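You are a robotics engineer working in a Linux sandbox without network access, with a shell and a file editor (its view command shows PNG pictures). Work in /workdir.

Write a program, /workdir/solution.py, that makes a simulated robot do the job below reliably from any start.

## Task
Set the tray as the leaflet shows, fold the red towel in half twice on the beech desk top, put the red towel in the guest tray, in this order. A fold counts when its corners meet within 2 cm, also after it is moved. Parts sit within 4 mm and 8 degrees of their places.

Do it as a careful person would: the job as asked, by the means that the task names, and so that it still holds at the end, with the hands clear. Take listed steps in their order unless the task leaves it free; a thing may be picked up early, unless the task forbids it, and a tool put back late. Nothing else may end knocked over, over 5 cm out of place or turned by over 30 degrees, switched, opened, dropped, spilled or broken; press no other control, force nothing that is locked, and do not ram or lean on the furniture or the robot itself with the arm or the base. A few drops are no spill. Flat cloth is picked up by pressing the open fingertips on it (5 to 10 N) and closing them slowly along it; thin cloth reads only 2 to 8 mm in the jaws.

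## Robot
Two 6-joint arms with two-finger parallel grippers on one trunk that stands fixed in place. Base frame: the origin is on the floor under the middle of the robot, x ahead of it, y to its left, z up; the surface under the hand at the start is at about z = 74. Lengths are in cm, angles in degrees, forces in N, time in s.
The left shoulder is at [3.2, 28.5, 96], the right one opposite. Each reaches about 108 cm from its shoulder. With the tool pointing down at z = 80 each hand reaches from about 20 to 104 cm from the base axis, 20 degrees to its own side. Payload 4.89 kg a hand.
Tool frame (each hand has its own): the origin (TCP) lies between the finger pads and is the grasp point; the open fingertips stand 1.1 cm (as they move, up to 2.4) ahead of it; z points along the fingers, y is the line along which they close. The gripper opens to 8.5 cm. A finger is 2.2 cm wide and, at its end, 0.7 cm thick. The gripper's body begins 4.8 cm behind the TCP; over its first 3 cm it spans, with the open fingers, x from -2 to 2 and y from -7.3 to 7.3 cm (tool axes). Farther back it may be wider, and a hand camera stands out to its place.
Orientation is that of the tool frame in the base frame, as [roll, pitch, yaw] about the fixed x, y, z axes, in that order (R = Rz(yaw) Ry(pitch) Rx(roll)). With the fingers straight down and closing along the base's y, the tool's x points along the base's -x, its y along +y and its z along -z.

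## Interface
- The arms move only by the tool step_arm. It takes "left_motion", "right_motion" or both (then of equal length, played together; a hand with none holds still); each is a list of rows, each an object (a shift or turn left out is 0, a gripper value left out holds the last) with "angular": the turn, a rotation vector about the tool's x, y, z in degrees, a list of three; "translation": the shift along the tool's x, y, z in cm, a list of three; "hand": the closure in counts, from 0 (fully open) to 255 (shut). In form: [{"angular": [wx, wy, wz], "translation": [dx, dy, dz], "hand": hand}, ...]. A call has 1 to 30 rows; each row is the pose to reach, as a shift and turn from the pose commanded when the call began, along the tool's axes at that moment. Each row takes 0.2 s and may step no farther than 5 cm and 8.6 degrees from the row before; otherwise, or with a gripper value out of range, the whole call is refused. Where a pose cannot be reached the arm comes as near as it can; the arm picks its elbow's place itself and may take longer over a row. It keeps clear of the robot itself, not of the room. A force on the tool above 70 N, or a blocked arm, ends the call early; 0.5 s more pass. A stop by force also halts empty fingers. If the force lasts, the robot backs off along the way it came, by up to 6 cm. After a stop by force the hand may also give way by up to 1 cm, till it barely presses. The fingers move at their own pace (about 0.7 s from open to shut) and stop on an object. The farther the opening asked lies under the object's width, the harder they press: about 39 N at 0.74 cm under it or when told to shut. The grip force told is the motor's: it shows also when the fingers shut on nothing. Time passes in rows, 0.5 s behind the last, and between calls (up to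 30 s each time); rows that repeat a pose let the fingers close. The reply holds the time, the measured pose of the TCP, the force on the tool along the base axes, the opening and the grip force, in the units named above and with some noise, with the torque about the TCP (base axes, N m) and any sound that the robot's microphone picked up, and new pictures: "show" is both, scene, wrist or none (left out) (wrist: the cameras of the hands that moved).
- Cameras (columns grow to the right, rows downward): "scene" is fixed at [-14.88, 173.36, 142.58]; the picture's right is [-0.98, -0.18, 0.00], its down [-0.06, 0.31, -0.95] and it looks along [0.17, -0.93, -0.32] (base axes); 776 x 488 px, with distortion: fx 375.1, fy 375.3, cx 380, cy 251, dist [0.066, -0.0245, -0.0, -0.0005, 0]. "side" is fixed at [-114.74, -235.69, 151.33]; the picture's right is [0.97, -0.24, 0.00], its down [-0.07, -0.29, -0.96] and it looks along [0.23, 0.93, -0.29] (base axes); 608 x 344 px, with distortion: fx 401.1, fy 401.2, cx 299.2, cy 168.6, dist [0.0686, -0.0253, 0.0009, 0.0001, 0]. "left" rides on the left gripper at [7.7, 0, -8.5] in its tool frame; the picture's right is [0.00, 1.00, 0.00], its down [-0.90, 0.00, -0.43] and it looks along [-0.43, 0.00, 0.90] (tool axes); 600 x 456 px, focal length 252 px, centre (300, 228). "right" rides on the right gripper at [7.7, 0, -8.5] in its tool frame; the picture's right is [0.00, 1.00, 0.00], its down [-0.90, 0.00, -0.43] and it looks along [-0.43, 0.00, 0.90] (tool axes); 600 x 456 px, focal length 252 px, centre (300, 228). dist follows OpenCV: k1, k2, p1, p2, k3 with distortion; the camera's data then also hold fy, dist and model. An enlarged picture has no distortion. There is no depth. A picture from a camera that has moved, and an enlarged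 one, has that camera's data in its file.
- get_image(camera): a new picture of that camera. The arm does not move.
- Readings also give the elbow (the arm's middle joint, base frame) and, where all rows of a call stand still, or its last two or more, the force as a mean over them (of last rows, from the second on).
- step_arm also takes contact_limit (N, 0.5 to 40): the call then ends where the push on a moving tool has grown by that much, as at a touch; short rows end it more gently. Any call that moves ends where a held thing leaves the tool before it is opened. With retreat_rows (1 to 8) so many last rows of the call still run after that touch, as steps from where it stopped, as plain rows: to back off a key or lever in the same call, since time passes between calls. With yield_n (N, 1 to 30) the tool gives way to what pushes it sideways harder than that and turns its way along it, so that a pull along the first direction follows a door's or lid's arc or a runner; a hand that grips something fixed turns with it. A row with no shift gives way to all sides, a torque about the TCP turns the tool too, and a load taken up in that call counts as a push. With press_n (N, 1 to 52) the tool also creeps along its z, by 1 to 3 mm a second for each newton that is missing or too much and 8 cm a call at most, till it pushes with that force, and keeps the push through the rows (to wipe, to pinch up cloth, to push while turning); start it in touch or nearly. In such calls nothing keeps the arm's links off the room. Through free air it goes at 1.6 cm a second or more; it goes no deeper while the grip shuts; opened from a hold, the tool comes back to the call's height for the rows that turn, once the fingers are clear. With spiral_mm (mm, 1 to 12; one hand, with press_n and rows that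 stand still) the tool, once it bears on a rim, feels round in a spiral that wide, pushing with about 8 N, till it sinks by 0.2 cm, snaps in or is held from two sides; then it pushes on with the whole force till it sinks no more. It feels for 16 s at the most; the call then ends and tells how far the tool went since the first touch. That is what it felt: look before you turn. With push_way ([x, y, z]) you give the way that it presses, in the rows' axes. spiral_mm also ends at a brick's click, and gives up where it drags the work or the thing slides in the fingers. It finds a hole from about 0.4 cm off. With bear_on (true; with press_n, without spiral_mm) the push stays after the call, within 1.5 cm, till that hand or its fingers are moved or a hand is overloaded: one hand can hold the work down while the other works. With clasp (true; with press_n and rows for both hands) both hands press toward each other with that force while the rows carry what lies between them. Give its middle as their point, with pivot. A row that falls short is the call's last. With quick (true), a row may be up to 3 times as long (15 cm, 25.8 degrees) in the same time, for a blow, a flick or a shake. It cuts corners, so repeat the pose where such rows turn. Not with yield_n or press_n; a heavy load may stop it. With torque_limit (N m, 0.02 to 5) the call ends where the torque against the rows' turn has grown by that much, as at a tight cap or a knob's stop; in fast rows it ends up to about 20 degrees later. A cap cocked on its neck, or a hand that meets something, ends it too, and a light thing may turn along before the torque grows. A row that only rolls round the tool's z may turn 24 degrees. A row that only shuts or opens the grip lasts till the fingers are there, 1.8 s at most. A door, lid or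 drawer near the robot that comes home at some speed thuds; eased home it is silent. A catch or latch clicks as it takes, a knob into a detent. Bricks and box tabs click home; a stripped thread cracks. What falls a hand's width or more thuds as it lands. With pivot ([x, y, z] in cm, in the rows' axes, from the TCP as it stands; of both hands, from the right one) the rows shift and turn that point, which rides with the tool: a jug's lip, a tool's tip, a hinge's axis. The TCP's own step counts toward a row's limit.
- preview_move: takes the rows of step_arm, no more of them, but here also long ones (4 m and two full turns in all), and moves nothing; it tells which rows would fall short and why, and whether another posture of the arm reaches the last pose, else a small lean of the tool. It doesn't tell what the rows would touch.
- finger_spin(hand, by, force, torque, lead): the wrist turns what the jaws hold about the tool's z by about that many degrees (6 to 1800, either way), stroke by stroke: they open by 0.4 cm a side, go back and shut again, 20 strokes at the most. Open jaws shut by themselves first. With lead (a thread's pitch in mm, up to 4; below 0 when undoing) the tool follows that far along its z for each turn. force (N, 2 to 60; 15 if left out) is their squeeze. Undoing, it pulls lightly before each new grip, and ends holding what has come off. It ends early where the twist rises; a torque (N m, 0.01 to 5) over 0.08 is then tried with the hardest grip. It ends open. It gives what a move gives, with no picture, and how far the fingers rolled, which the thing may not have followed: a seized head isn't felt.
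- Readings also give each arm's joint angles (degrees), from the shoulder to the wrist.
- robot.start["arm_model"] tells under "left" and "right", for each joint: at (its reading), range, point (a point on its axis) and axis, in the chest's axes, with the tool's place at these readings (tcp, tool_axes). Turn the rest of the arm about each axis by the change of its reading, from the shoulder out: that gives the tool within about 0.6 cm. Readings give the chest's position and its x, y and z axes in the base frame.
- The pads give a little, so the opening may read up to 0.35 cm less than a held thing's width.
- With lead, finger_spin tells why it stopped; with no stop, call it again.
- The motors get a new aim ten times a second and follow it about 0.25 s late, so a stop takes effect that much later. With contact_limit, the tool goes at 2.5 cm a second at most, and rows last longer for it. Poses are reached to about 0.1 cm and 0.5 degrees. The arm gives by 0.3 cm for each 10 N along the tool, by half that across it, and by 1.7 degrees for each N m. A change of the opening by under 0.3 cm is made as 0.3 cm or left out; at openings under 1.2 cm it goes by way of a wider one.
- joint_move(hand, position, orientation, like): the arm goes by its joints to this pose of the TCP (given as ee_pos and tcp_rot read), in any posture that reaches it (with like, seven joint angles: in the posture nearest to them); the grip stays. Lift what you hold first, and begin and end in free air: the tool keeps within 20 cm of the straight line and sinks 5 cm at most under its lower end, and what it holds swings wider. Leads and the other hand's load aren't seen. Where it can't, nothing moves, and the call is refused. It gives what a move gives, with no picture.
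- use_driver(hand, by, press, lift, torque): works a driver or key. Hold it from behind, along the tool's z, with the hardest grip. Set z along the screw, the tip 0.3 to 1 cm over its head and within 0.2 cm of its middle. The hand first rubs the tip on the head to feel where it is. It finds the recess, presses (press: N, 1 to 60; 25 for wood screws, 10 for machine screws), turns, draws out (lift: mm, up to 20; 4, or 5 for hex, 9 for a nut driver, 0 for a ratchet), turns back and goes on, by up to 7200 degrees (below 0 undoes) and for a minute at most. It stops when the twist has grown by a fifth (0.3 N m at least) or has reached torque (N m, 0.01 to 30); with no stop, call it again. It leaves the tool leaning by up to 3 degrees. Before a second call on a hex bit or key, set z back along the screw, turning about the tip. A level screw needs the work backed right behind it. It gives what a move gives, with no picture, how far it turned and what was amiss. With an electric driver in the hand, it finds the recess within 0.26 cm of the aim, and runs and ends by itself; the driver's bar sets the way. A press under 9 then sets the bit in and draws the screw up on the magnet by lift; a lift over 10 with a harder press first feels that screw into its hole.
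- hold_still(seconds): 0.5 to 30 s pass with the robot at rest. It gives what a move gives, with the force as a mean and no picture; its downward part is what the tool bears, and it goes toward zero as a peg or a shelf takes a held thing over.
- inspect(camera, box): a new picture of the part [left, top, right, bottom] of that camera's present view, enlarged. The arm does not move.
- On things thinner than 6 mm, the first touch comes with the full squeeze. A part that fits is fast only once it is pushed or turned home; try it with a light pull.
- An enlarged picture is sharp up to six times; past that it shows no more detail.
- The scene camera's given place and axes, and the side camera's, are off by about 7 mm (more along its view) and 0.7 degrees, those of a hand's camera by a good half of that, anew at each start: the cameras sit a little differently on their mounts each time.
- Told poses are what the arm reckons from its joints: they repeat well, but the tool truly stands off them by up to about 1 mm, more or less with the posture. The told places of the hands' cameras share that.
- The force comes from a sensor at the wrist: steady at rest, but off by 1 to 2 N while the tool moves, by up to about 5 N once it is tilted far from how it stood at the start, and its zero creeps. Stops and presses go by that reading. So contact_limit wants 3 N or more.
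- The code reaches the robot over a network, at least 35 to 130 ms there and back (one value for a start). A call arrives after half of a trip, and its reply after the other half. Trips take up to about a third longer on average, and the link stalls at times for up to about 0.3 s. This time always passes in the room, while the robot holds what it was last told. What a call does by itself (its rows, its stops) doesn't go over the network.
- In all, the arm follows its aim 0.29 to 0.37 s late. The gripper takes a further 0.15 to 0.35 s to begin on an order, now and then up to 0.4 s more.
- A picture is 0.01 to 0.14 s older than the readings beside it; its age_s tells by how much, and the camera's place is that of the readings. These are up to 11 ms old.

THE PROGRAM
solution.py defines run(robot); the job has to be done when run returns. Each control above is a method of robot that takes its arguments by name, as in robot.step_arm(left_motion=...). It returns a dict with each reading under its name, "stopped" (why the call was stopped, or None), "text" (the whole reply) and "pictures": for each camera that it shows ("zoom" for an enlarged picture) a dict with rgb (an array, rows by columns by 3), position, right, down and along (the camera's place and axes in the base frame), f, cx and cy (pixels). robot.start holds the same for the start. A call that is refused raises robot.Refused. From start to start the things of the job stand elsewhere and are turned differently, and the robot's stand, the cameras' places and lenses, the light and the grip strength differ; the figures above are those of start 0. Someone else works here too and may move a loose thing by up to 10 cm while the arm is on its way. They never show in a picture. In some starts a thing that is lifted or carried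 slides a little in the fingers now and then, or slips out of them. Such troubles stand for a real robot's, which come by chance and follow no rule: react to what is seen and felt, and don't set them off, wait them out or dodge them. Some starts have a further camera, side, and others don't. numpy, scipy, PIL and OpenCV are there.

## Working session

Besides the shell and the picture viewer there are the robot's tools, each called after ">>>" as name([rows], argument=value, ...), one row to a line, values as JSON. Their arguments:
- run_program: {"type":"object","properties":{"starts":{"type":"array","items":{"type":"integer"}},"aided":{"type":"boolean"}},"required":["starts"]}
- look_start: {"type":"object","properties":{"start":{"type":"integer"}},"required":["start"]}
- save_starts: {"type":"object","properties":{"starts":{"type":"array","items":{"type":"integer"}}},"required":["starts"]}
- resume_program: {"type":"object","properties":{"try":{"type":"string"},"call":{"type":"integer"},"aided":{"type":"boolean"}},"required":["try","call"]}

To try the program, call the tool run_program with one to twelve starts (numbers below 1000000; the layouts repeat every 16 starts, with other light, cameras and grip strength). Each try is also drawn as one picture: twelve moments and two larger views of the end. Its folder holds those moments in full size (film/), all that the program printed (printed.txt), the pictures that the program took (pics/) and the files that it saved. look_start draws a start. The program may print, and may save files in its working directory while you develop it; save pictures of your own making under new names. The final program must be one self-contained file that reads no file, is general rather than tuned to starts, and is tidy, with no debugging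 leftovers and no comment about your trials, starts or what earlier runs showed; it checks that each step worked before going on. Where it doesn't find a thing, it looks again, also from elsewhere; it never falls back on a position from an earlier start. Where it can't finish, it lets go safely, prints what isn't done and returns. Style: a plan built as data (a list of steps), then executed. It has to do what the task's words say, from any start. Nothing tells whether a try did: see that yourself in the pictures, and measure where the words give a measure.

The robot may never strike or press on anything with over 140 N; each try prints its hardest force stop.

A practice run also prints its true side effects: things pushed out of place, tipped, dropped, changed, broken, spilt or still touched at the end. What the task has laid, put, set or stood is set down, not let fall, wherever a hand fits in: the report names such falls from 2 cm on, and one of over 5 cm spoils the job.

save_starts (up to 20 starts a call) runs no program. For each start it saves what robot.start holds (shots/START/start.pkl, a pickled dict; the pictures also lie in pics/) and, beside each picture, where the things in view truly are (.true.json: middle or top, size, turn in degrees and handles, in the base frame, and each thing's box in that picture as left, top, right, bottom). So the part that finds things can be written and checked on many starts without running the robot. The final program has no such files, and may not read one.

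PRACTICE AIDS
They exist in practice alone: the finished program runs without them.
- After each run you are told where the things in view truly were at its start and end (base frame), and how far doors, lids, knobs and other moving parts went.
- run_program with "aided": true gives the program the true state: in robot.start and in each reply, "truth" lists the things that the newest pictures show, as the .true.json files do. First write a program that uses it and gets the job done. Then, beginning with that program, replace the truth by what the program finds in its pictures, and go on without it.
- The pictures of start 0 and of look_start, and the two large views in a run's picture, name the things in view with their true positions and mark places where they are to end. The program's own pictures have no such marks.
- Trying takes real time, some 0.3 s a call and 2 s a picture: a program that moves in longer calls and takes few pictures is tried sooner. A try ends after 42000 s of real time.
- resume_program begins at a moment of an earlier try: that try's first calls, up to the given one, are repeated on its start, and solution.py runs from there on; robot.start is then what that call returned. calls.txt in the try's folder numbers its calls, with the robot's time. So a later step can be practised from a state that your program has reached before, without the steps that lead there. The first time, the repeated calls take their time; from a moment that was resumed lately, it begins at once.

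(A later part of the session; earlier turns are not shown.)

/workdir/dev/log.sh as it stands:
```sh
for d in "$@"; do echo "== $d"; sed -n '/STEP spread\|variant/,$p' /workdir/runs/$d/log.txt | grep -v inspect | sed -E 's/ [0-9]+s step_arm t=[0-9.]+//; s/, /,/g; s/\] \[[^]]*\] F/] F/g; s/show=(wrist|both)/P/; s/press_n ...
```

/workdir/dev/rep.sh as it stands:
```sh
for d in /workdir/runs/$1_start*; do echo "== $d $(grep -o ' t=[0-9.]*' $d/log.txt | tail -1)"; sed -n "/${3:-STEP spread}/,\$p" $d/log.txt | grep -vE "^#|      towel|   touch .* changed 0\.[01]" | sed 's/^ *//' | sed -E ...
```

```bash
cd /workdir; sh dev/rep.sh 032 150 | cut -c1-2500 | grep -v "^setback\|^not done\|TEXT\|^#.* out of\|^once"
```

```text
== /workdir/runs/032_start48  t=584.3
STEP spread the towel out|TRUTH [[66.2,23.9,74.1],[69.5,15.1,74.1],[86.0,35.8,74.1],[71.0,42.4,74.1]] sides 9.4 16.4 / 19.1 26.5 diag 23.1 27.3 all 27.34|open? share 0.43 [74.7 26.7] [17.7 27.3] -21.3|pinched [0.32]|TRUTH [[65.6,-7.5,74.2],[83.8,1.0,75.6],[74.2,32.7,76.2],[76.7,14.1,74.2]] sides 20.1 18.9 / 24.3 33.1 diag 41.2 15.0 all 41.16|pinched [0.29]|stretched to 42.7|TRUTH [[63.1,-15.0,76.1],[84.4,-1.3,74.1],[63.6,28.8,74.1],[79.2,15.9,74.1]] sides 25.4 20.2 / 34.9 36.6 diag 43.8 18.0 all 43.85|open? share 0.54 [70.4 7.3] [18.2 28. ] 28.2|pinched [0.29, 0.25]|stretched to 34.3|SETBACK the fingers do not bear on the towel
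STEP spread the towel out|TRUTH [[61.9,-14.2,74.4],[88.7,-13.4,74.1],[82.7,23.7,74.1],[67.8,24.6,74.1]] sides 26.8 14.9 / 39.2 37.6 diag 43.2 43.4 all 43.37|open? share 0.81 [74.7 4.9] [23.5 36.5] -3.0|open? share 0.81 [74.7 4.9] [23.5 36.5] -3.0
STEP smooth its corners|flat? share 0.81 [23.5 36.5] short [1.7 4.5 1.6 1. ]|open? share 0.81 [74.7 4.9] [23.5 36.5] -3.0|SETBACK the hands were stopped: stopped in row 3 (right hand): the held thing left the tool; the commanded pose is now the measured one|TRUTH [[55.7,3.4,73.1],[63.8,25.1,77.3],[75.1,29.8,74.1],[56.1,29.9,72.9]] sides 23.5 19.0 / 26.5 12.6 diag 32.8 10.1 all 32.78|open? share 0.33 [61.8 19.9] [15. 20.2] -0.5
STEP spread the towel out|TRUTH [[55.7,3.4,73.1],[63.8,25.1,77.3],[75.1,29.8,74.1],[56.1,29.9,72.9]] sides 23.5 19.0 / 26.5 12.6 diag 32.8 10.1 all 32.78|open? share 0.35 [62.3 19.7] [18. 20.] 0.4|pinched [0.25]|TRUTH [[72.6,-2.1,74.1],[84.5,1.7,74.4],[73.8,33.3,74.6],[75.4,15.6,74.1]] sides 12.5 17.8 / 17.9 33.4 diag 35.4 16.6 all 35.42|pinched [0.25]|stretched to 35.0|TRUTH [[76.3,-10.0,74.1],[69.0,-12.5,74.6],[68.2,25.1,74.4],[81.8,21.1,74.1]] sides 7.7 14.2 / 31.6 37.6 diag 36.0 36.0 all 37.61|open? share 0.64 [71.7 4.6] [18.7 35.4] -1.6|pinched [0.61, 0.36]|stretched to 36.0|TRUTH [[71.1,-15.9,74.3],[68.0,-11.4,74.3],[65.8,25.7,74.1],[77.4,22.9,74.1]] sides 5.5 11.9 / 39.3 37.2 diag 41.9 35.6 all 41.94|open? share 0.58 [69.7 3.8] [16. 38.1] -2.0|pinched [0.29, 0.4]|stretched to 35.1|TRUTH [[84.5,-10.2,74.1],[65.0,-13.1,74.1],[64.0,26.0,74.1],[82.2,24.6,74.1]] sides 19.7 18.3 / 34.9 39.1 diag 41.6 41.4 all 41.60|open? share 0.81 [74.6 6.4] [22. 38.2] 0.3|open? share 0.81 [74.6 6.4] [22. 38.2] 0.3
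STEP smooth its corners|flat? share 0.81 [22. 38.2] short [2.1 2.4 3. 1.6]|open? share 0.81 [74.6 6.4] [22. 38.2] 0.3|SETBACK the hands were stopped: stopped in row 3 (right hand): the held thing left the tool; the commanded pose is now the measured one|TRUTH [[82.5,-6.6,74.1],[63.3,-4.1,74.1],[68.5,31.0,74.1],[88.4,29.1,74.2]] sides 19.4 20.0 / 36.2 35.5 diag 40.1 41.6 all 41.62|open? share 0.75 [77.2 11.3] [21.3 36.4] -9.9
STEP spread the towel out|TRUTH [[82.5,-6.6,74.1],[63.3,-4.1,74.1],[68.5,31.0,74.1],[88.4,29.1,74.2]] sides 19.4 20.0 / 36.2 35.5 diag 40.1 41.6 all 41.62|open? share 0.77 [77.4 11.3] [21.5 36.6] -10.2|pinched [1.12, 0.55]|stretched to 33.3|TRUTH [[84.6,-10.0,74.3],[66.3,-12.9,74.1],[64.8,26.1,74.1],[84.7,24.9,74.2]] sides 18.5 19.9 / 34.9 39.0 diag 41.2 42.0 all 42.04|open? share 0.79 [75.1 6.6] [22.6 37.2] -0.6|pinched [0.25, 0.21]|stretched to 34.4|TRUTH [[85.2,-8.6,74.1],[61.6,-10.4,74.1],[61.2,25.3,75.2],[84.5,24.1,74.1]] sides 23.7 23.4 / 32.7 35.7 diag 41.6 41.4 all 41.55|open? share 0.84 [74.5 5.7] [24. 37.2] -1.4|open? share 0.84 [74.5 5.7] [24. 37.2] -1.4
STEP smooth its corners|flat? share 0.84 [24. 37.2] short [2.2 0.1 2.6 3.9]|open? share 0.84 [74.5 5.7] [24. 37.2] -1.4|SETBACK the hands were stopped: stopped in row 3 (right hand): the held thing left the tool; the commanded pose is now the measured one|
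#84 992s step_arm t=214.1 | l5 [64.9, 28.63, 76.26] [179.9, 0.0, -69.3] F[-0.3, -0.3, 0.1] o4.24 | r5 [81.62, -0.34, 76.41] [-180.0, 0.0, 157.9] F[0.5, 0.4, 1.4] o4.24 press_n=7.0 STOP stopped in row 1 (left hand): the held thing left the tool; the comman
#111 1534s step_arm t=281.4 | l4 [60.77, 25.85, 83.31] [-178.1, 0.1, -130.2] F[7.7, -8.8, -0.6] o0.00 | r4 [73.8, 1.93, 81.91] [178.8, -1.0, -177.8] F[-7.2, 9.8, 0.3] o7.16  STOP stopped in row 3 (right hand): the held thing left the tool; the comma
#178 2924s step_arm t=462.1 | l4 [59.03, 27.19, 82.67] [-179.7, 0.6, -113.8] F[0.8, 0.1, -0.4] o0.00 | r4 [74.57, 2.33, 81.56] [-179.7, -0.1, -179.9] F[0.2, 1.4, -0.2] o6.99  STOP stopped in row 3 (right hand): the held thing left the tool; the comma
#222 3536s step_arm t=574.4 | l4 [59.64, 27.19, 82.65] [-179.9, 1.1, -127.7] F[0.1, 0.0, -0.2] o0.00 | r4 [74.61, 1.63, 81.5] [-179.9, -0.1, 179.8] F[0.3, 0.7, -0.5] o6.99  STOP stopped in row 3 (right hand): the held thing left the tool; the comma
== /workdir/runs/032_start49  t=561.1
STEP spread the towel out|TRUTH [[72.4,11.2,75.2],[78.4,2.6,74.1],[93.9,21.8,74.1],[77.5,28.7,74.1]] sides 10.5 17.8 / 18.3 24.7 diag 24.0 26.1 all 26.12|open? share 0.44 [82.3 13.4] [17.8 27.6] -17.6|pinched [0.2]|TRUTH [[67.4,14.9,74.1],[78.8,-8.0,74.1],[72.0,25.9,74.1],[74.3,35.2,78.1]] sides 25.6 10.4 / 21.8 34.6 diag 11.9 43.6 all 43.62|pinched [0.33]|stretched to 43.0|TRUTH [[81.5,-3.1,74.2],[62.1,-17.0,74.6],[84.0,13.5,74.1],[62.6,28.7,74.7]] sides 23.9 26.3 / 37.0 37.6 diag 16.8 45.7 all 45.70|open? share 0.56 [71.3 6.3] [19.8 26.6] -36.2|pinched [0.33, 0.29]|stretched to 34.0|TRUTH [[61.8,-13.8,74.1],[88.3,-12.8,74.1],[88.0,24.6,74.1],[61.4,25.6,74.2]] sides 26.5 26.6 / 39.4 37.4 diag 46.5 46.9 all 46.88|open? share 0.95 [73.9 5.6] [26.6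 37.2] 0.8|open? share 0.95 [73.9 5.6] [26.6 37.2] 0.8
STEP smooth its corners|flat? share 0.95 [26.6 37.2] short [0.3 0.8 1.4 0.6]|open? share 0.95 [73.9 5.6] [26.6 37.2] 0.8|SETBACK the right hand was stopped: stopped in row 4 (right hand): the held thing left the tool; the commanded pose is now the measured one|TRUTH [[57.4,1.8,74.8],[68.8,15.9,74.1],[71.2,31.5,74.6],[59.8,28.5,62.5]] sides 18.1 16.9 / 29.5 15.8 diag 32.8 19.3 all 32.75|open? share 0.35 [60.5 22.3] [14.4 21.7] 12.1
STEP spread the towel out|TRUTH [[57.4,1.8,74.8],[68.8,15.9,74.1],[71.2,31.5,74.6],[59.8,28.5,62.5]] sides 18.1 16.9 / 29.5 15.8 diag 32.8 19.3 all 32.75|open? share 0.38 [60.4 22.6] [15.4 21.6] 11.1|pinched [0.24]|TRUTH [[72.9,-1.6,74.2],[74.5,7.2,74.1],[73.4,34.0,74.1],[69.3,14.8,74.4]] sides 8.9 19.6 / 16.8 26.8 diag 35.6 9.2 all 35.60|pinched [0.29]|stretched to 37.5|TRUTH [[66.1,-10.7,74.1],[78.0,-3.9,74.5],[65.2,28.8,74.9],[83.6,11.3,74.1]] sides 13.7 25.4 / 28.1 35.1 diag 39.5 16.2 all 39.52|open? share 0.60 [71.1 7. ] [24.4 24.7] 38.9|pinched [0.4, 0.24]|stretched to 32.0|TRUTH [[62.1,-15.3,74.7],[88.5,-11.8,74.8],[86.8,22.1,74.1],[62.8,22.4,75.2]] sides 26.6 24.0 / 37.7 33.9 diag 44.8 42.8 all 44.82|open? share 0.90 [73.1 4.2] [26.1 36.6] 3.5|open? share 0.90 [73.1 4.2] [26.1 36.6] 3.5
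STEP smooth its corners|flat? share 0.90 [26.1 36.6] short [0.4 3.1 1.6 1.3]|open? share 0.90 [73.1 4.2] [26.1 36.6] 3.5|SETBACK the hands were stopped: stopped in row 3 (right hand): the held thing left the tool; the commanded pose is now the measured one|TRUTH [[55.4,-6.1,73.4],[82.3,-6.7,74.5],[80.5,25.8,74.1],[55.3,30.5,74.4]] sides 26.9 25.6 / 36.6 32.6 diag 40.6 46.0 all 45.97|open? share 0.87 [67.5 11.3] [26. 35.5] 0.4
STEP spread the towel out|TRUTH [[55.4,-6.1,73.4],[82.3,-6.7,74.5],[80.5,25.8,74.1],[55.3,30.5,74.4]] sides 26.9 25.6 / 36.6 32.6 diag 40.6 46.0 all 45.97|open? share 0.91 [67.5 11.4] [26.5 35.9] 0.1|pinched [0.29, 0.24]|stretched to 36.3|TRUTH [[59.3,-11.7,74.3],[85.4,-12.7,74.6],[87.3,25.6,74.1],[61.0,26.0,74.1]] sides 26.1 26.3 / 37.7 38.4 diag 46.6 45.8 all 46.64|open? share 0.96 [73.3 7.3] [26.4 38.3] -2.1|open? share 0.96 [73.3 7.3] [26.4 38.3] -2.1
STEP smooth its corners|flat? share 0.96 [26.4 38.3] short [0.9 1.3 0.5 0.7]|open? share 0.96 [73.3 7.3] [26.4 38.3] -2.1|SETBACK the hands were stopped: stopped in row 3 (right hand): the held thing left the tool; the commanded pose is now the measured one|TRUTH [[58.1,-8.5,74.2],[85.3,-10.9,74.6],[85.9,27.4,74.1],[59.4,28.1,74.5]] sides 27.3 26.5 / 36.6 38.3 diag 45.4 46.8 all 46.82|open? share 0.88 [72.8 8.2] [25. 36.7] -2.3
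STEP smooth its corners|flat? share 0.88 [25. 36.7] short [1.6 0.2 1.8 1.3]|open? share 0.88 [72.8 8.2] [25. 36.7] -2.3|SETBACK the hands were stopped: stopped in row 3 (right hand): the held thing left the tool; the commanded pose is now the measured one|
#107 1379s step_arm t=278.1 | r7 [73.83, -9.33, 89.5] [-179.8, 0.0, 180.0] F[0.1, -0.2, 0.5] o6.95  STOP stopped in row 4 (right hand): the held thing left the tool; the comma
#161 2562s step_arm t=425.0 | l4 [58.11, 22.79, 82.71] [-179.7, -0.1, -137.8] F[0.2, 0.0, -0.3] o0.00 | r4 [73.08, 0.29, 81.56] [-179.8, 0.0, 179.9] F[0.6, 0.1, 0.4] o7.00  STOP stopped in row 3 (right hand): the held thing left the tool; the comma
#196 2986s step_arm t=510.1 | l4 [59.03, 28.58, 82.68] [-179.8, 0.3, -134.1] F[0.0, -0.2, -0.3] o0.00 | r4 [73.34, 3.28, 81.54] [-179.7, 0.0, 179.9] F[0.4, -0.1, -0.4] o7.04  STOP stopped in row 3 (right hand): the held thing left the tool; the comma
#214 3157s step_arm t=551.3 | l4 [58.42, 29.75, 83.19] [-179.8, 0.4, -136.7] F[0.2, -0.5, -0.3] o0.00 | r4 [72.78, 4.17, 81.97] [-179.9, 0.0, 180.0] F[0.2, 0.0, -0.1] o7.00  STOP stopped in row 3 (right hand): the held thing left the tool; the comma
== /workdir/runs/032_start50  t=749.4
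STEP spread the towel out|TRUTH [[67.7,24.5,74.1],[75.7,18.7,74.1],[79.2,41.4,74.1],[66.3,33.5,74.1]] sides 9.9 15.1 / 9.1 23.0 diag 20.4 17.5 all 22.97|open? share 0.34 [76.3 30.2] [24.4 17.9] 44.4|pinched [0.27]|TRUTH [[75.9,-6.0,74.1],[74.6,6.0,74.1],[74.4,31.3,74.8],[76.7,16.0,74.1]] sides 12.1 15.5 / 22.0 25.3 diag 37.3 10.2 all 37.34|pinched [0.46]|stretched to 40.1|TRUTH [[63.1,-15.3,74.1],[75.6,-7.0,74.1],[66.1,25.3,74.8],[79.2,18.7,74.1]] sides 15.0 14.7 / 37.6 33.7 diag 40.7 26.0 all 40.72|open? share 0.51 [66.8 7.8] [14.4 32.3] 11.5|pinched [0.53, 0.3]|stretched to 33.4|TRUTH [[61.8,-12.8,74.1],[81.8,0.3,74.1],[67.9,25.9,75.2],[77.6,20.8,74.1]] sides 23.9 11.0 / 37.1 29.2 diag 39.2 20.9 all 39.19|open? share 0.50 [67.6 9.7] [16.4 29.7] 31.5|pinched [0.34, 0.27]|stretched to 33.2|TRUTH [[61.8,-8.7,74.8],[87.2,-12.3,74.6],[88.3,20.3,75.7],[77.9,16.7,74.1]] sides 25.7 11.1 / 30.1 32.6 diag 39.3 30.5 all 39.29|open? share 0.72 [77. 5.5] [23.4 32.6] -12.2|pinched [0.42]|TRUTH [[65.9,-6.0,74.9],[75.7,10.7,74.1],[74.3,32.2,76.6],[78.0,17.0,74.3]] sides 19.4 15.8 / 26.0 21.7 diag 39.1 6.7 all 39.15|pinched [0.34]|stretched to 40.9|TRUTH [[61.9,-13.3,75.5],[80.0,-0.5,74.1],[66.1,26.4,75.5],[79.0,18.3,74.3]] sides 22.2 15.3 / 36.0 30.3 diag 39.9 18.8 all 39.92|open? share 0.56 [69.8 7.1] [17.5 30.4] 29.8|pinched [0.34, 0.23]|stretched to 34.9|TRUTH [[65.7,-13.2,75.9],[81.7,-14.7,75.1],[86.0,20.6,74.1],[69.5,25.2,74.5]] sides 16.1 17.1 / 38.6 35.6 diag 39.5 41.7 all 41.73|open? share 0.74 [76.6 4.9] [20.4 38. ] -5.0|pinched [0.27, 0.53]|stretched to 34.4|TRUTH [[61.0,-12.9,75.7],[83.1,-12.7,74.1],[84.8,23.4,76.2],[61.2,23.5,74.1]] sides 22.2 23.7 / 36.4 36.2 diag 43.4 42.3 all 43.41|open? share 0.87 [74.5 5.4] [24. 37.4] -0.7|open? share 0.87 [74.5 5.4] [24. 37.4] -0.7
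STEP smooth its corners|flat? share 0.87 [24. 37.4] short [2.9 0.8 0.7 2.9]|open? share 0.87 [74.5 5.4] [24. 37.4] -0.7|SETBACK the hands were stopped: stopped in row 3 (right hand): the held thing left the tool; the commanded pose is now the measured one|TRUTH [[57.9,-7.5,75.8],[81.8,-6.5,74.1],[78.9,30.0,75.8],[55.2,30.2,72.0]] sides 24.0 24.0 / 38.0 36.7 diag 43.0 45.4 all 45.37|open? share 0.95 [68.5 11.1] [27. 37.1] 3.3
STEP spread the towel out|TRUTH [[57.9,-7.5,75.8],[81.8,-6.5,74.1],[78.9,30.0,75.8],[55.2,30.2,72.0]] sides 24.0 24.0 / 38.0 36.7 diag 43.0 45.4 all 45.37|open? share 0.97 [68.6 11.3] [27.3 37.5] 3.2|pinched [0.46, 0.23]|stretched to 33.7|TRUTH [[63.5,-13.5,75.9],[83.5,-12.9,74.4],[87.8,24.5,75.0],[62.9,25.3,74.1]] sides 20.1 24.9 / 38.8 37.7 diag 45.1 43.4 all 45.11|open? share 0.88 [74. 5.3] [24.5 38. ] -0.2|open? share 0.88 [74. 5.3] [24.5 38. ] -0.2
STEP smooth its corners|flat? share 0.88 [24.5 38. ] short [-0.1 1.4 2.3 1.6]|open? share 0.88 [74. 5.3] [24.5 38. ] -0.2|SETBACK the hands were stopped: stopped in row 3 (right hand): the held thing left the tool; the commanded pose is now the measured one|TRUTH [[61.7,-1.8,74.8],[67.3,23.4,75.6],[73.8,31.3,75.8],[56.4,31.9,71.0]] sides 25.8 18.1 / 34.3 10.2 diag 35.3 14.6 all 35.26|open? share 0.43 [61.3 15. ] [14.3 27.3] -2.9
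STEP spread the towel out|TRUTH [[61.7,-1.8,74.8],[67.3,23.4,75.6],[73.8,31.3,75.8],[56.4,31.9,71.0]] sides 25.8 18.1 / 34.3 10.2 diag 35.3 14.6 all 35.26|open? share 0.44 [61.2 15.8] [14.6 27.2] -1.3|pinched [0.27]|TRUTH [[74.3,33.7,79.0],[68.1,13.9,75.1],[72.8,-6.3,74.1],[75.5,2.9,74.7]] sides 21.1 9.6 / 31.1 20.8 diag 40.3 13.3 all 40.33|pinched [0.76]|stretched to 41.0|TRUTH [[64.9,26.5,76.8],[79.9,12.4,75.5],[64.1,-17.3,75.3],[72.1,-7.2,74.1]] sides 20.6 12.9 / 34.6 33.6 diag 43.8 21.1 all 43.83|open? share 0.48 [70.1 8.8] [19.6 22.7] 30.5|pinched [0.34, 0.23]|stretched to 32.6|TRUTH [[87.1,22.6,75.7],[63.2,23.2,74.1],[65.1,-15.7,75.9],[89.5,-13.1,74.1]] sides 24.0 24.6 / 35.8 39.0 diag 44.2 44.8 all 44.83|open? share 0.89 [75. 4.3] [24.9 37.7] 3.0|open? share 0.89 [75. 4.3] [24.9 37.7] 3.0
STEP smooth its corners|flat? share 0.89 [24.9 37.7] short [1.5 1.9 2.3 1.4]|open? share 0.89 [75. 4.3] [24.9 37.7] 3.0|SETBACK the left hand was stopped: stopped in row 11 (left hand): the force on the tool passed its limit at 76 N (the readings are from after the stop|TRUTH [[77.8,31.4,76.1],[57.3,30.7,71.1],[58.6,-6.0,75.9],[83.8,-3.4,74.1]] sides 21.1 25.4 / 35.4 37.0 diag 42.0 43.3 all 43.29|open? share 0.87 [67.7 13.4] [25.3 36.9] 6.7
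STEP spread the towel out|TRUTH [[77.8,31.4,76.1],[57.3,30.7,71.1],[58.6,-6.0,75.9],[83.8,-3.4,74.1]] sides 21.1 25.4 / 35.4 37.0 diag 42.0 43.3 all 43.29|open? share 0.90 [67.6 13.6] [26. 37.5] 6.5|pinched [0.3, 0.23]|stretched to 33.8|TRUTH [[88.9,23.1,75.5],[63.0,24.9,74.1],[63.4,-14.1,75.7],[88.5,-12.8,74.1]] sides 26.0 25.2 / 35.9 39.0 diag 45.1 45.5 all 45.51|open? share 0.93 [74.5 5.5] [26.4 37.1] 0.8|open? share 0.93 [74.5 5.5] [26.4 37.1] 0.8
STEP smooth its corners|flat? share 0.93 [26.4 37.1] short [0.2 1.5 1.9 1. ]|open? share 0.93 [74.5 5.5] [26.4 37.1] 0.8|SETBACK the hands were stopped: stopped in row 3 (right hand): the held thing left the tool; the commanded pose is now the measured one|
#164 2880s step_arm t=424.6 | l4 [59.27, 26.4, 82.75] [179.9, 0.3, -125.7] F[0.4, 0.5, 0.3] o0.00 | r4 [74.54, 1.33, 81.56] [-180.0, 0.3, 179.9] F[0.4, -0.6, -0.3] o6.99  STOP stopped in row 3 (right hand): the held thing left the tool; the comma
#201 3339s step_arm t=512.1 | l4 [59.53, 25.09, 82.86] [-177.0, -0.5, -122.6] F[9.4, -10.0, 0.3] o0.00 | r4 [72.92, 2.64, 81.3] [178.7, -1.4, -177.2] F[-8.0, 9.1, 0.8] o7.18  STOP stopped in row 3 (right hand): the held thing left the tool; the comma
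#255 stops so far: 1, the hardest at 76 N
#256 stops so far: 1, the hardest at 76 N
#257 stops so far: 1, the hardest at 76 N
#258 stops so far: 1, the hardest at 76 N
#259 stops so far: 1, the hardest at 76 N
#260 stops so far: 1, the hardest at 76 N
#262 stops so far: 1, the hardest at 76 N
#264 stops so far: 1, the hardest at 76 N
== /workdir/runs/032_start51  t=379.2
STEP spread the towel out|TRUTH [[70.7,29.1,74.1],[73.6,19.3,74.1],[90.2,36.5,74.1],[80.0,42.7,74.2]] sides 10.2 11.9 / 16.5 23.9 diag 20.9 24.3 all 24.26|open? share 0.34 [79.5 29.2] [23.4 18.7] 6.6|pinched [0.26]|TRUTH [[69.7,-6.1,74.1],[75.0,0.0,74.3],[74.2,32.7,76.6],[76.3,13.0,75.4]] sides 8.1 19.8 / 20.2 32.8 diag 39.1 13.1 all 39.14|pinched [0.17]|stretched to 44.0|TRUTH [[64.4,-17.2,74.1],[84.0,-1.8,74.8],[65.8,30.7,74.1],[81.5,16.4,74.1]] sides 24.9 21.2 / 37.7 37.3 diag 47.9 18.4 all 47.92|open? share 0.57 [71.7 5.6] [18.6 27.3] 32.5|pinched [0.36, 0.23]|stretched to 34.6|TRUTH [[62.1,-14.3,74.1],[85.5,-11.6,74.1],[87.7,24.7,74.1],[64.2,24.9,74.5]] sides 23.6 23.5 / 39.3 36.4 diag 46.7 42.3 all 46.65|open? share 0.92 [74.7 5.1] [26. 37.8] -0.4|open? share 0.92 [74.7 5.1] [26. 37.8] -0.4
STEP smooth its corners|flat? share 0.92 [26. 37.8] short [0.7 2. 0.9 2.4]|open? share 0.92 [74.7 5.1] [26. 37.8] -0.4|SETBACK the hands were stopped: stopped in row 3 (right hand): the held thing left the tool; the commanded pose is now the measured one|TRUTH [[60.8,-11.6,74.1],[85.7,-11.5,74.1],[86.5,26.6,74.1],[60.4,25.6,74.5]] sides 24.9 26.1 / 37.2 38.1 diag 46.0 44.9 all 46.04|open? share 0.91 [74.5 6.3] [25.5 37. ] -0.0
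STEP smooth its corners|flat? share 0.91 [25.5 37. ] short [1.3 0.4 1.5 1.8]|open? share 0.91 [74.5 6.3] [25.5 37. ] -0.0|SETBACK the hands were stopped: stopped in row 3 (right hand): the held thing left the tool; the commanded pose is now the measured one|TRUTH [[61.1,-11.8,74.1],[88.1,-11.3,74.1],[85.9,27.2,74.1],[59.7,25.1,74.5]] sides 27.0 26.3 / 36.9 38.6 diag 46.2 46.2 all 46.22|open? share 0.90 [74.2 6.6] [25.6 36.4] 2.1
STEP smooth its corners|flat? share 0.90 [25.6 36.4] short [1.2 0.8 1.5 1.5]|open? share 0.90 [74.2 6.6] [25.6 36.4] 2.1|SETBACK the hands were stopped: stopped in row 3 (right hand): the held thing left the tool; the commanded pose is now the measured one|TRUTH [[61.4,-11.9,74.1],[88.4,-10.6,74.1],[85.7,27.6,74.1],[59.5,25.2,74.5]] sides 27.0 26.3 / 37.2 38.3 diag 46.4 46.0 all 46.38|open? share 0.89 [74.1 6.8] [25.4 36.3] 2.9
STEP smooth its corners|flat? share 0.89 [25.4 36.3] short [1.1 0.9 1.5 1.8]|open? share 0.89 [74.1 6.8] [25.4 36.3] 2.9|SETBACK the hands were stopped: stopped in row 3 (right hand): the held thing left the tool; the commanded pose is now the measured one|
#101 1347s step_arm t=253.7 | l4 [59.78, 25.96, 82.81] [-179.8, 0.2, -133.3] F[-0.4, 0.3, -0.1] o0.00 | r4 [74.78, 1.07, 81.67] [-179.9, 0.4, 180.0] F[0.8, -0.2, 0.5] o7.03  STOP stopped in row 3 (right hand): the held thing left the tool; the comma
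#119 1567s step_arm t=292.2 | l4 [59.36, 27.3, 82.75] [-180.0, 0.2, -135.2] F[-0.1, 0.1, 0.2] o0.00 | r4 [74.44, 2.23, 81.58] [-180.0, 0.0, 179.9] F[0.3, 0.5, 1.0] o7.03  STOP stopped in row 3 (right hand): the held thing left the tool; the comma
#137 1863s step_arm t=331.9 | l4 [58.27, 27.04, 82.74] [-179.8, 0.3, -136.7] F[-0.2, 0.5, -0.3] o0.00 | r4 [74.13, 2.64, 81.56] [179.9, 0.0, 179.9] F[0.3, 0.1, 0.8] o7.03  STOP stopped in row 3 (right hand): the held thing left the tool; the comma
#155 2101s step_arm t=369.8 | l4 [58.11, 26.9, 82.72] [-179.9, 0.1, -135.8] F[-0.3, 0.2, 0.0] o0.00 | r4 [74.13, 2.8, 81.46] [-180.0, -0.1, 179.9] F[0.8, -0.5, 0.3] o7.03  STOP stopped in row 3 (right hand): the held thing left the tool; the comma
== /workdir/runs/032_start54  t=351.7
STEP spread the towel out|TRUTH [[74.1,16.3,74.1],[84.9,15.6,74.1],[86.3,40.2,74.1],[69.9,29.2,74.1]] sides 10.8 19.7 / 13.6 24.6 diag 26.8 20.2 all 26.83|open? share 0.37 [83.6 27.3] [17.6 21.6] 36.7|pinched [0.23]|TRUTH [[79.3,-5.1,74.3],[85.1,-2.2,74.1],[79.1,35.2,78.2],[77.0,9.5,75.4]] sides 6.5 25.9 / 14.8 38.1 diag 40.5 14.3 all 40.49|pinched [0.42]|stretched to 38.5|TRUTH [[69.8,-16.0,76.3],[79.6,-8.7,74.1],[70.6,27.2,77.5],[89.4,14.7,74.1]] sides 12.4 22.8 / 36.5 37.2 diag 43.2 25.4 all 43.22|open? share 0.54 [74.9 7.5] [20.7 25.2] 22.2|pinched [0.23, 0.95]|stretched to 35.8|TRUTH [[66.2,-14.5,75.4],[92.6,-13.5,74.3],[92.7,24.3,76.0],[66.4,24.4,74.3]] sides 26.4 26.4 / 38.9 37.8 diag 47.0 46.1 all 46.99|open? share 0.97 [78.7 5. ] [26.3 38.4] 1.0|open? share 0.97 [78.7 5. ] [26.3 38.4] 1.0
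STEP smooth its corners|flat? share 0.97 [26.3 38.4] short [-0.7 1.4 0.5 0.7]|open? share 0.97 [78.7 5. ] [26.3 38.4] 1.0|SETBACK the right hand was stopped: stopped in row 4 (right hand): the held thing left the tool; the commanded pose is now the measured one|TRUTH [[61.4,35.4,0.1],[59.3,10.1,0.8],[53.3,8.4,0.1],[56.4,34.7,0.5]] sides 25.4 26.5 / 5.1 6.3 diag 28.2 24.8 all 28.19|TRUTH [[61.4,35.4,0.1],[59.3,10.1,0.8],[53.3,8.4,0.1],[56.4,34.7,0.5]] sides 25.4 26.5 / 5.1 6.3 diag 28.2 24.8 all 28.19|SETBACK the towel is not to be seen|TRUTH [[61.4,35.4,0.1],[59.3,10.1,0.8],[53.3,8.4,0.1],[56.4,34.7,0.5]] sides 25.4 26.5 / 5.1 6.3 diag 28.2 24.8 all 28.19|TRUTH [[61.4,35.4,0.1],[59.3,10.1,0.8],[53.3,8.4,0.1],[56.4,34.7,0.5]] sides 25.4 26.5 / 5.1 6.3 diag 28.2 24.8 all 28.19|TRUTH [[61.4,35.4,0.1],[59.3,10.1,0.8],[53.3,8.4,0.1],[56.4,34.7,0.5]] sides 25.4 26.5 / 5.1 6.3 diag 28.2 24.8 all 28.19|TRUTH [[61.4,35.4,0.1],[59.3,10.1,0.8],[53.3,8.4,0.1],[56.4,34.7,0.5]] sides 25.4 26.5 / 5.1 6.3 diag 28.2 24.8 all 28.19|SETBACK the towel is not to be seen|TRUTH [[61.4,35.4,0.1],[59.3,10.1,0.8],[53.3,8.4,0.1],[56.4,34.7,0.5]] sides 25.4 26.5 / 5.1 6.3 diag 28.2 24.8 all 28.19|TRUTH [[61.4,35.4,0.1],[59.3,10.1,0.8],[53.3,8.4,0.1],[56.4,34.7,0.5]] sides 25.4 26.5 / 5.1 6.3 diag 28.2 24.8 all 28.19|TRUTH [[61.4,35.4,0.1],[59.3,10.1,0.8],[53.3,8.4,0.1],[56.4,34.7,0.5]] sides 25.4 26.5 / 5.1 6.3 diag 28.2 24.8 all 28.19|TRUTH [[61.4,35.4,0.1],[59.3,10.1,0.8],[53.3,8.4,0.1],[56.4,34.7,0.5]] sides 25.4 26.5 / 5.1 6.3 diag 28.2 24.8 all 28.19|SETBACK the towel is not to be seen|
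#38 272s step_arm t=99.7 | r4 [68.66, -18.13, 86.39] [180.0, 9.9, 180.0] F[0.0, -0.4, -0.7] o1.03  STOP stopped in row 4 (right hand): the held thing left the tool; the comma
#110 1430s step_arm t=277.6 | r7 [78.74, -8.75, 89.31] [179.7, 0.0, -179.9] F[0.8, 0.2, -0.2] o6.99  STOP stopped in row 4 (right hand): the held thing left the tool; the comma
== /workdir/runs/032_start63  t=473.2
STEP spread the towel out|TRUTH [[81.0,31.4,74.8],[84.6,22.3,74.1],[100.3,44.0,74.1],[87.1,48.8,74.1]] sides 9.8 14.0 / 18.5 26.8 diag 23.1 26.6 all 26.78|TRUTH [[81.0,31.4,74.8],[84.6,22.3,74.1],[100.3,44.0,74.1],[87.1,48.8,74.1]] sides 9.8 14.0 / 18.5 26.8 diag 23.1 26.6 all 26.78|open? share 0.38 [89.2 33.4] [16.5 26.4] -19.9|pinched [0.21]|TRUTH [[82.2,8.0,74.1],[66.7,-7.9,75.4],[79.3,14.8,75.5],[79.5,35.1,76.0]] sides 22.2 20.3 / 27.3 26.0 diag 7.5 44.9 all 44.87|pinched [0.21]|stretched to 44.0|TRUTH [[88.0,-2.9,74.1],[71.4,-15.9,74.1],[89.0,13.8,74.1],[68.9,30.4,74.9]] sides 21.1 26.1 / 38.4 34.5 diag 16.7 46.4 all 46.37|open? share 0.56 [77.4 6.9] [21.8 24.7] -41.0|pinched [1.29]|TRUTH [[83.1,2.1,74.1],[68.5,-9.9,74.1],[82.4,18.1,74.3],[80.1,34.9,77.8]] sides 18.9 17.3 / 33.1 31.3 diag 16.0 46.4 all 46.43|pinched [0.27]|stretched to 43.9|TRUTH [[86.3,-3.6,74.1],[71.2,-16.5,74.6],[86.2,15.7,74.1],[67.7,29.7,74.7]] sides 19.9 23.2 / 38.1 35.5 diag 19.3 46.3 all 46.33|open? share 0.57 [76.2 7. ] [19.3 26.9] -35.8|pinched [0.24, 0.21]|stretched to 33.7|TRUTH [[66.9,-13.4,74.3],[91.4,-10.0,76.8],[94.1,24.3,75.0],[67.9,26.2,74.1]] sides 24.9 26.3 / 39.6 34.5 diag 46.5 43.2 all 46.49|open? share 0.91 [79. 6.1] [25.9 36.7] -0.3|open? share 0.91 [79. 6.1] [25.9 36.7] -0.3
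STEP smooth its corners|flat? share 0.91 [25.9 36.7] short [-0. 1.9 1.4 2.1]|open? share 0.91 [79. 6.1] [25.9 36.7] -0.3|SETBACK the hands were stopped: stopped in row 3 (right hand): the held thing left the tool; the commanded pose is now the measured one|TRUTH [[60.5,-4.1,74.3],[87.8,-4.8,74.3],[86.9,33.0,74.4],[60.4,34.6,73.6]] sides 27.3 26.6 / 38.7 37.8 diag 45.5 48.0 all 48.00|open? share 0.96 [73. 14.3] [27.1 37. ] -0.6
STEP spread the towel out|TRUTH [[60.5,-4.1,74.3],[87.8,-4.8,74.3],[86.9,33.0,74.4],[60.4,34.6,73.6]] sides 27.3 26.6 / 38.7 37.8 diag 45.5 48.0 all 48.00|open? share 0.98 [72.9 14.4] [27.3 37.3] -0.3|SETBACK the towel is not in the left hand
STEP spread the towel out|TRUTH [[59.3,-3.1,72.5],[85.9,-5.3,74.3],[85.5,34.1,74.4],[60.2,34.1,71.1]] sides 26.8 25.5 / 37.2 39.4 diag 45.5 47.1 all 47.15|open? share 0.95 [72.4 14.5] [26.6 37.5] -0.5|pinched [0.24, 0.24]|stretched to 35.2|TRUTH [[65.3,-13.9,74.4],[85.8,-12.8,74.1],[92.8,24.8,74.6],[66.3,25.7,74.1]] sides 20.5 26.5 / 39.6 38.2 diag 47.5 43.2 all 47.48|open? share 0.94 [78.2 5.4] [26.5 38.2] -1.1|open? share 0.94 [78.2 5.4] [26.5 38.2] -1.1
STEP smooth its corners|flat? share 0.94 [26.5 38.2] short [-0.2 1.1 1. 3.2]|open? share 0.94 [78.2 5.4] [26.5 38.2] -1.1|SETBACK the hands were stopped: stopped in row 3 (right hand): the held thing left the tool; the commanded pose is now the measured one|TRUTH [[64.6,-12.0,74.4],[85.6,-11.8,74.1],[91.0,26.2,74.4],[64.4,25.3,74.1]] sides 21.0 26.6 / 37.3 38.4 diag 46.4 42.7 all 46.43|open? share 0.88 [78.3 6. ] [25.2 36.9] -0.3
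STEP smooth its corners|flat? share 0.88 [25.2 36.9] short [0.8 0.7 1.4 3.4]|open? share 0.88 [78.3 6. ] [25.2 36.9] -0.3|SETBACK the hands were stopped: stopped in row 3 (right hand): the held thing left the tool; the commanded pose is now the measured one|
#124 1935s step_arm t=309.5 | l4 [64.15, 27.1, 82.26] [-179.8, 0.0, -139.0] F[-0.6, -0.1, 0.1] o0.00 | r4 [79.09, 2.19, 80.95] [-179.7, 0.0, 179.8] F[0.1, -0.1, -0.3] o6.96  STOP stopped in row 3 (right hand): the held thing left the tool; the comma
#170 2507s step_arm t=421.9 | l4 [63.62, 26.38, 82.77] [-179.9, 0.1, -134.9] F[0.6, 0.5, 0.4] o0.00 | r4 [78.17, 1.29, 81.44] [-179.8, 0.0, -180.0] F[0.7, 0.0, -0.6] o7.05  STOP stopped in row 3 (right hand): the held thing left the tool; the comma
#189 2679s step_arm t=462.6 | l4 [63.98, 25.77, 82.86] [-176.9, -0.1, -135.7] F[8.4, -11.5, -0.1] o0.00 | r4 [77.2, 3.63, 81.31] [178.3, -1.3, -177.1] F[-8.0, 11.0, 0.5] o7.23  STOP stopped in row 3 (right hand): the held thing left the tool; the comma
```

```bash
cd /workdir && sed -i 's/TRAY DONE\\|variant/STEP spread\\|variant/' dev/log.sh && sh dev/log.sh 032_start51 | sed -n '/STEP smooth/,$p' | head -50;  sh dev/log.sh 032_start54 | sed -n '/STEP smooth/,$p' | head -50
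```

```text
STEP smooth its corners
   flat? share 0.92 [26.  37.8] short [0.7 2.  0.9 2.4]
   open? share 0.92 [74.7  5.1] [26.  37.8] -0.4
#90 | l9 [74.76,29.12,90.49] F[0.0,-0.1,0.5] o8.51 
#91 | r14 [74.71,1.13,76.37] F[0.9,0.1,1.2] o7.03 
#92 | r4 [74.73,1.2,75.73] F[-1.8,-0.1,10.0] o7.19 p10.0 bear_on=True
#93 | l9 [79.93,16.51,77.06] F[-0.1,0.0,0.4] o0.00 
#94 | l4 [79.91,16.53,76.73] F[0.3,0.3,0.8] o0.00 p3.0
#95 | l4 [79.94,16.6,76.52] F[0.1,0.2,3.3] o0.00 p3.0
#96 | l11 [89.92,25.8,76.52] F[-2.4,-2.2,4.0] o0.00 p3.0 P
      towel [[61.6,-13.2,74.1],[86.1,-11.7,74.1],[92.3,25.3,74.1],[65.4,25.6,74.5]] 0.92 75.7
#97 | l16 [69.69,16.56,77.07] F[-0.5,0.1,0.6] o0.00 
#98 | l4 [69.66,16.57,76.71] F[-0.4,0.0,0.7] o0.00 p3.0
#99 | l4 [69.78,16.58,76.47] F[-1.3,0.0,4.1] o0.00 p3.0
#100 | l11 [59.87,25.98,76.5] F[1.4,-1.8,2.8] o0.00 p3.0 P
      towel [[60.8,-11.3,74.1],[85.7,-11.5,74.1],[86.4,26.6,74.1],[60.3,28.1,74.1]] 0.92 75.5
#101 | l4 [59.78,25.96,82.81] F[-0.4,0.3,-0.1] o0.00 | r4 [74.78,1.07,81.67] F[0.8,-0.2,0.5] o7.03  STOP stopped in row 3 (right hand): the held thing left the tool; the comma
SETBACK the hands were stopped: stopped in row 3 (right hand): the held thing left the tool; the commanded pose is now the measured one
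#102 | r1 [74.77,1.08,81.69] F[0.3,-0.2,0.2] o7.03 
#103 | r18 [61.95,-42.01,101.99] F[0.7,-0.4,0.6] o7.03 
#104 | l1 [59.79,25.97,82.78] F[-0.3,0.1,0.0] o4.95 
#105 | l10 [62.0,42.0,102.08] F[-0.2,-0.3,0.2] o4.95 
#106 | l12 [61.99,42.02,102.08] F[0.1,0.1,0.4] o8.51 | r12 [72.23,3.47,112.0] F[0.7,-0.7,0.5] o8.51 P
      towel [[60.8,-11.6,74.1],[85.7,-11.5,74.1],[86.5,26.6,74.1],[60.4,25.6,74.5]] 0.92 75.5
   TRUTH [[60.8,-11.6,74.1],[85.7,-11.5,74.1],[86.5,26.6,74.1],[60.4,25.6,74.5]] sides 24.9 26.1 / 37.2 38.1 diag 46.0 44.9 all 46.04
   open? share 0.91 [74.5  6.3] [25.5 37. ] -0.0
STEP smooth its corners
   flat? share 0.91 [25.5 37. ] short [1.3 0.4 1.5 1.8]
   open? share 0.91 [74.5  6.3] [25.5 37. ] -0.0
#108 | l6 [74.49,30.21,90.45] F[-0.3,0.4,0.4] o8.51 
#109 | r9 [74.48,2.25,76.32] F[0.3,-0.1,0.7] o7.03 
#110 | r4 [74.52,2.3,75.71] F[-1.8,-0.6,10.5] o7.19 p10.0 bear_on=True
#111 | l9 [79.44,16.94,77.13] F[-0.4,0.2,0.3] o0.00 
#112 | l4 [79.4,16.94,76.7] F[-0.3,-0.4,0.4] o0.00 p3.0
#113 | l4 [79.46,16.92,76.47] F[-0.7,0.3,3.7] o0.00 p3.0
#114 | l11 [89.7,27.16,76.51] F[-1.6,-1.9,3.0] o0.00 p3.0 P
      towel [[61.3,-11.8,74.1],[88.4,-10.6,74.1],[90.1,28.2,74.0],[63.1,26.2,74.6]] 0.89 75.7
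#115 | l16 [69.58,16.99,77.08] F[-0.3,0.0,-0.1] o0.00 
#116 | l4 [69.61,16.92,76.64] F[-0.9,0.0,0.3] o0.00 p3.0
#117 | l4 [69.61,16.97,76.47] F[-0.6,0.7,4.4] o0.00 p3.0
#118 | l11 [59.36,27.32,76.49] F[1.2,-1.5,2.6] o0.00 p3.0 P
      towel [[61.0,-11.3,74.1],[88.1,-11.3,74.1],[85.3,27.5,74.1],[59.3,27.9,74.0]] 0.9 75.6
#119 | l4 [59.36,27.3,82.75] F[-0.1,0.1,0.2] o0.00 | r4 [74.44,2.23,81.58] F[0.3,0.5,1.0] o7.03  STOP stopped in row 3 (right hand): the held thing left the tool; the comma
SETBACK the hands were stopped: stopped in row 3 (right hand): the held thing left the tool; the commanded pose is now the measured one
#120 | r1 [74.45,2.23,81.57] F[0.5,-0.6,0.7] o7.03 
#121 | r18 [61.98,-42.0,101.99] F[0.2,-0.5,0.6] o7.03 
#122 | l1 [59.36,27.27,82.73] F[0.4,-0.1,-0.1] o5.02 
#123 | l10 [62.0,41.97,102.08] F[0.0,0.0,-0.2] o5.02 
#124 | l12 [62.01,41.97,102.08] F[0.1,0.0,-0.3] o8.48 | r12 [71.64,4.22,112.06] F[0.6,-0.3,0.7] o8.51 P
      towel [[61.1,-11.8,74.1],[88.1,-11.3,74.1],[85.9,27.2,74.1],[59.7,25.1,74.5]] 0.91 75.5
STEP smooth its corners
   flat? share 0.97 [26.3 38.4] short [-0.7  1.4  0.5  0.7]
   open? share 0.97 [78.7  5. ] [26.3 38.4] 1.0
#98 | l8 [78.74,29.17,90.49] F[-0.2,-0.7,-0.7] o8.51 
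#99 | r14 [78.7,1.0,76.22] F[0.7,-0.3,0.3] o6.99 
#100 | r4 [78.73,1.05,75.74] F[-2.0,-0.5,10.5] o7.11 p10.0 bear_on=True
#101 | l9 [83.48,17.39,77.11] F[0.3,-0.5,-0.4] o0.00 
#102 | l4 [83.49,17.42,76.56] F[-0.1,-0.8,1.1] o0.00 p3.0
#103 | l4 [83.49,17.42,76.55] F[-0.2,-0.5,3.1] o0.00 p3.0
#104 | l10 [93.36,25.91,76.56] F[-3.0,-3.2,3.4] o0.00 p3.0 P
      towel [[65.4,-13.1,74.8],[92.7,-12.8,74.3],[97.0,24.2,74.6],[70.1,25.7,74.3]] 0.91 75.6
#105 | l17 [73.5,17.25,77.03] F[-0.6,-0.8,0.2] o0.00 
#106 | l4 [73.52,17.33,76.56] F[-0.4,-0.7,1.3] o0.00 p3.0
#107 | l4 [73.51,17.33,76.56] F[-0.1,-0.8,2.2] o0.00 p3.0
#108 | l10 [63.78,24.97,76.54] F[14.0,-18.0,2.7] o0.00 p3.0 P
      towel [[62.5,-6.2,75.1],[89.8,-9.9,74.1],[86.6,26.0,74.7],[62.0,30.8,74.1]] 0.83 75.9
#109 | l4 [63.78,24.94,84.39] F[11.4,-14.6,-1.7] o0.00 | r4 [78.18,1.66,82.99] F[-10.9,14.1,-0.4] o7.14 
#110 | r7 [78.74,-8.75,89.31] F[0.8,0.2,-0.2] o6.99  STOP stopped in row 4 (right hand): the held thing left the tool; the comma
SETBACK the right hand was stopped: stopped in row 4 (right hand): the held thing left the tool; the commanded pose is now the measured one
#111 | r1 [78.75,-8.79,89.32] F[0.9,0.2,-0.1] o6.99 
#112 | r14 [61.93,-42.02,101.97] F[0.9,0.4,-0.3] o6.99 
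#113 | l1 [63.47,25.38,84.26] F[-0.4,-0.8,-0.7] o4.98 
#114 | l11 [62.01,42.05,102.16] F[-0.7,-1.0,-0.7] o4.98 
#115 | l12 [62.0,42.07,102.16] F[-0.5,-0.4,-1.0] o8.51 | r12 [73.28,1.54,111.92] F[0.4,-0.4,-0.1] o8.51 P
      towel [[61.4,35.4,0.1],[59.3,10.1,0.8],[53.3,8.4,0.1],[56.4,34.7,0.5]] 0.22 4.8
#116 | l12 [75.1,31.9,111.91] F[-0.7,-0.2,-0.9] o8.51 | r12 [61.93,-42.01,102.02] F[0.5,-0.4,-0.1] o8.51 P
#117 | l6 [62.02,42.07,102.11] F[-0.3,-0.7,-0.5] o8.51 | r6 [75.0,-31.98,111.93] F[0.4,-0.4,-0.2] o8.51 P
#118 | l11 [63.99,0.0,111.93] F[0.2,-0.1,-0.9] o8.51 | r11 [62.0,-42.04,102.04] F[1.0,-0.1,0.5] o8.51 P
   TRUTH [[61.4,35.4,0.1],[59.3,10.1,0.8],[53.3,8.4,0.1],[56.4,34.7,0.5]] sides 25.4 26.5 / 5.1 6.3 diag 28.2 24.8 all 28.19
#120 | l4 [57.04,8.64,111.98] F[0.2,-0.8,-0.8] o8.51 | r4 [62.02,-42.0,102.03] F[1.0,-0.2,0.1] o8.51 P
   TRUTH [[61.4,35.4,0.1],[59.3,10.1,0.8],[53.3,8.4,0.1],[56.4,34.7,0.5]] sides 25.4 26.5 / 5.1 6.3 diag 28.2 24.8 all 28.19
SETBACK the towel is not to be seen
#122 | r1 [62.01,-42.03,102.04] F[0.8,-0.2,0.0] o8.51 
#123 | r4 [62.01,-42.02,102.01] F[0.6,-0.5,0.2] o8.51 
#124 | l1 [57.04,8.63,111.98] F[-0.4,-0.9,-0.6] o8.51 
#125 | l13 [61.88,42.0,102.0] F[-0.7,-1.1,-0.2] o8.51 
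#126 | l15 [61.97,42.05,101.99] F[-0.5,-1.0,-0.8] o8.51 | r15 [53.53,15.1,111.9] F[1.0,-0.2,-0.3] o8.51 P
   TRUTH [[61.4,35.4,0.1],[59.3,10.1,0.8],[53.3,8.4,0.1],[56.4,34.7,0.5]] sides 25.4 26.5 / 5.1 6.3 diag 28.2 24.8 all 28.19
#128 | l2 [61.98,42.0,102.01] F[-0.1,-0.6,-0.8] o8.51 | r2 [52.24,19.21,111.9] F[0.4,-0.9,0.1] o8.51 P
   TRUTH [[61.4,35.4,0.1],[59.3,10.1,0.8],[53.3,8.4,0.1],[56.4,34.7,0.5]] sides 25.4 26.5 / 5.1 6.3 diag 28.2 24.8 all 28.19
#130 | l15 [75.06,32.0,111.99] F[-0.4,-0.6,-0.9] o8.51 | r15 [61.88,-42.05,102.09] F[0.6,0.0,-0.1] o8.51 P
#131 | l6 [61.96,41.99,102.02] F[-0.4,-0.8,-0.6] o8.51 | r6 [74.97,-32.0,112.01] F[0.2,-0.9,-0.2] o8.51 P
#132 | l11 [64.04,0.0,111.95] F[-0.1,-0.4,-0.6] o8.51 | r11 [61.94,-42.0,102.06] F[1.0,0.2,0.4] o8.51 P
   TRUTH [[61.4,35.4,0.1],[59.3,10.1,0.8],[53.3,8.4,0.1],[56.4,34.7,0.5]] sides 25.4 26.5 / 5.1 6.3 diag 28.2 24.8 all 28.19
#134 | l4 [57.02,8.64,111.97] F[0.0,-1.0,-0.7] o8.51 | r4 [61.93,-41.98,102.05] F[0.2,-0.2,0.0] o8.51 P
   TRUTH [[61.4,35.4,0.1],[59.3,10.1,0.8],[53.3,8.4,0.1],[56.4,34.7,0.5]] sides 25.4 26.5 / 5.1 6.3 diag 28.2 24.8 all 28.19
SETBACK the towel is not to be seen
#136 | r1 [61.93,-41.98,102.06] F[0.6,-0.1,-0.1] o8.51 
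#137 | r4 [61.95,-41.99,102.01] F[0.5,-0.5,0.3] o8.51 
#138 | l1 [57.04,8.6,111.95] F[0.3,-1.1,-0.4] o8.51 
```

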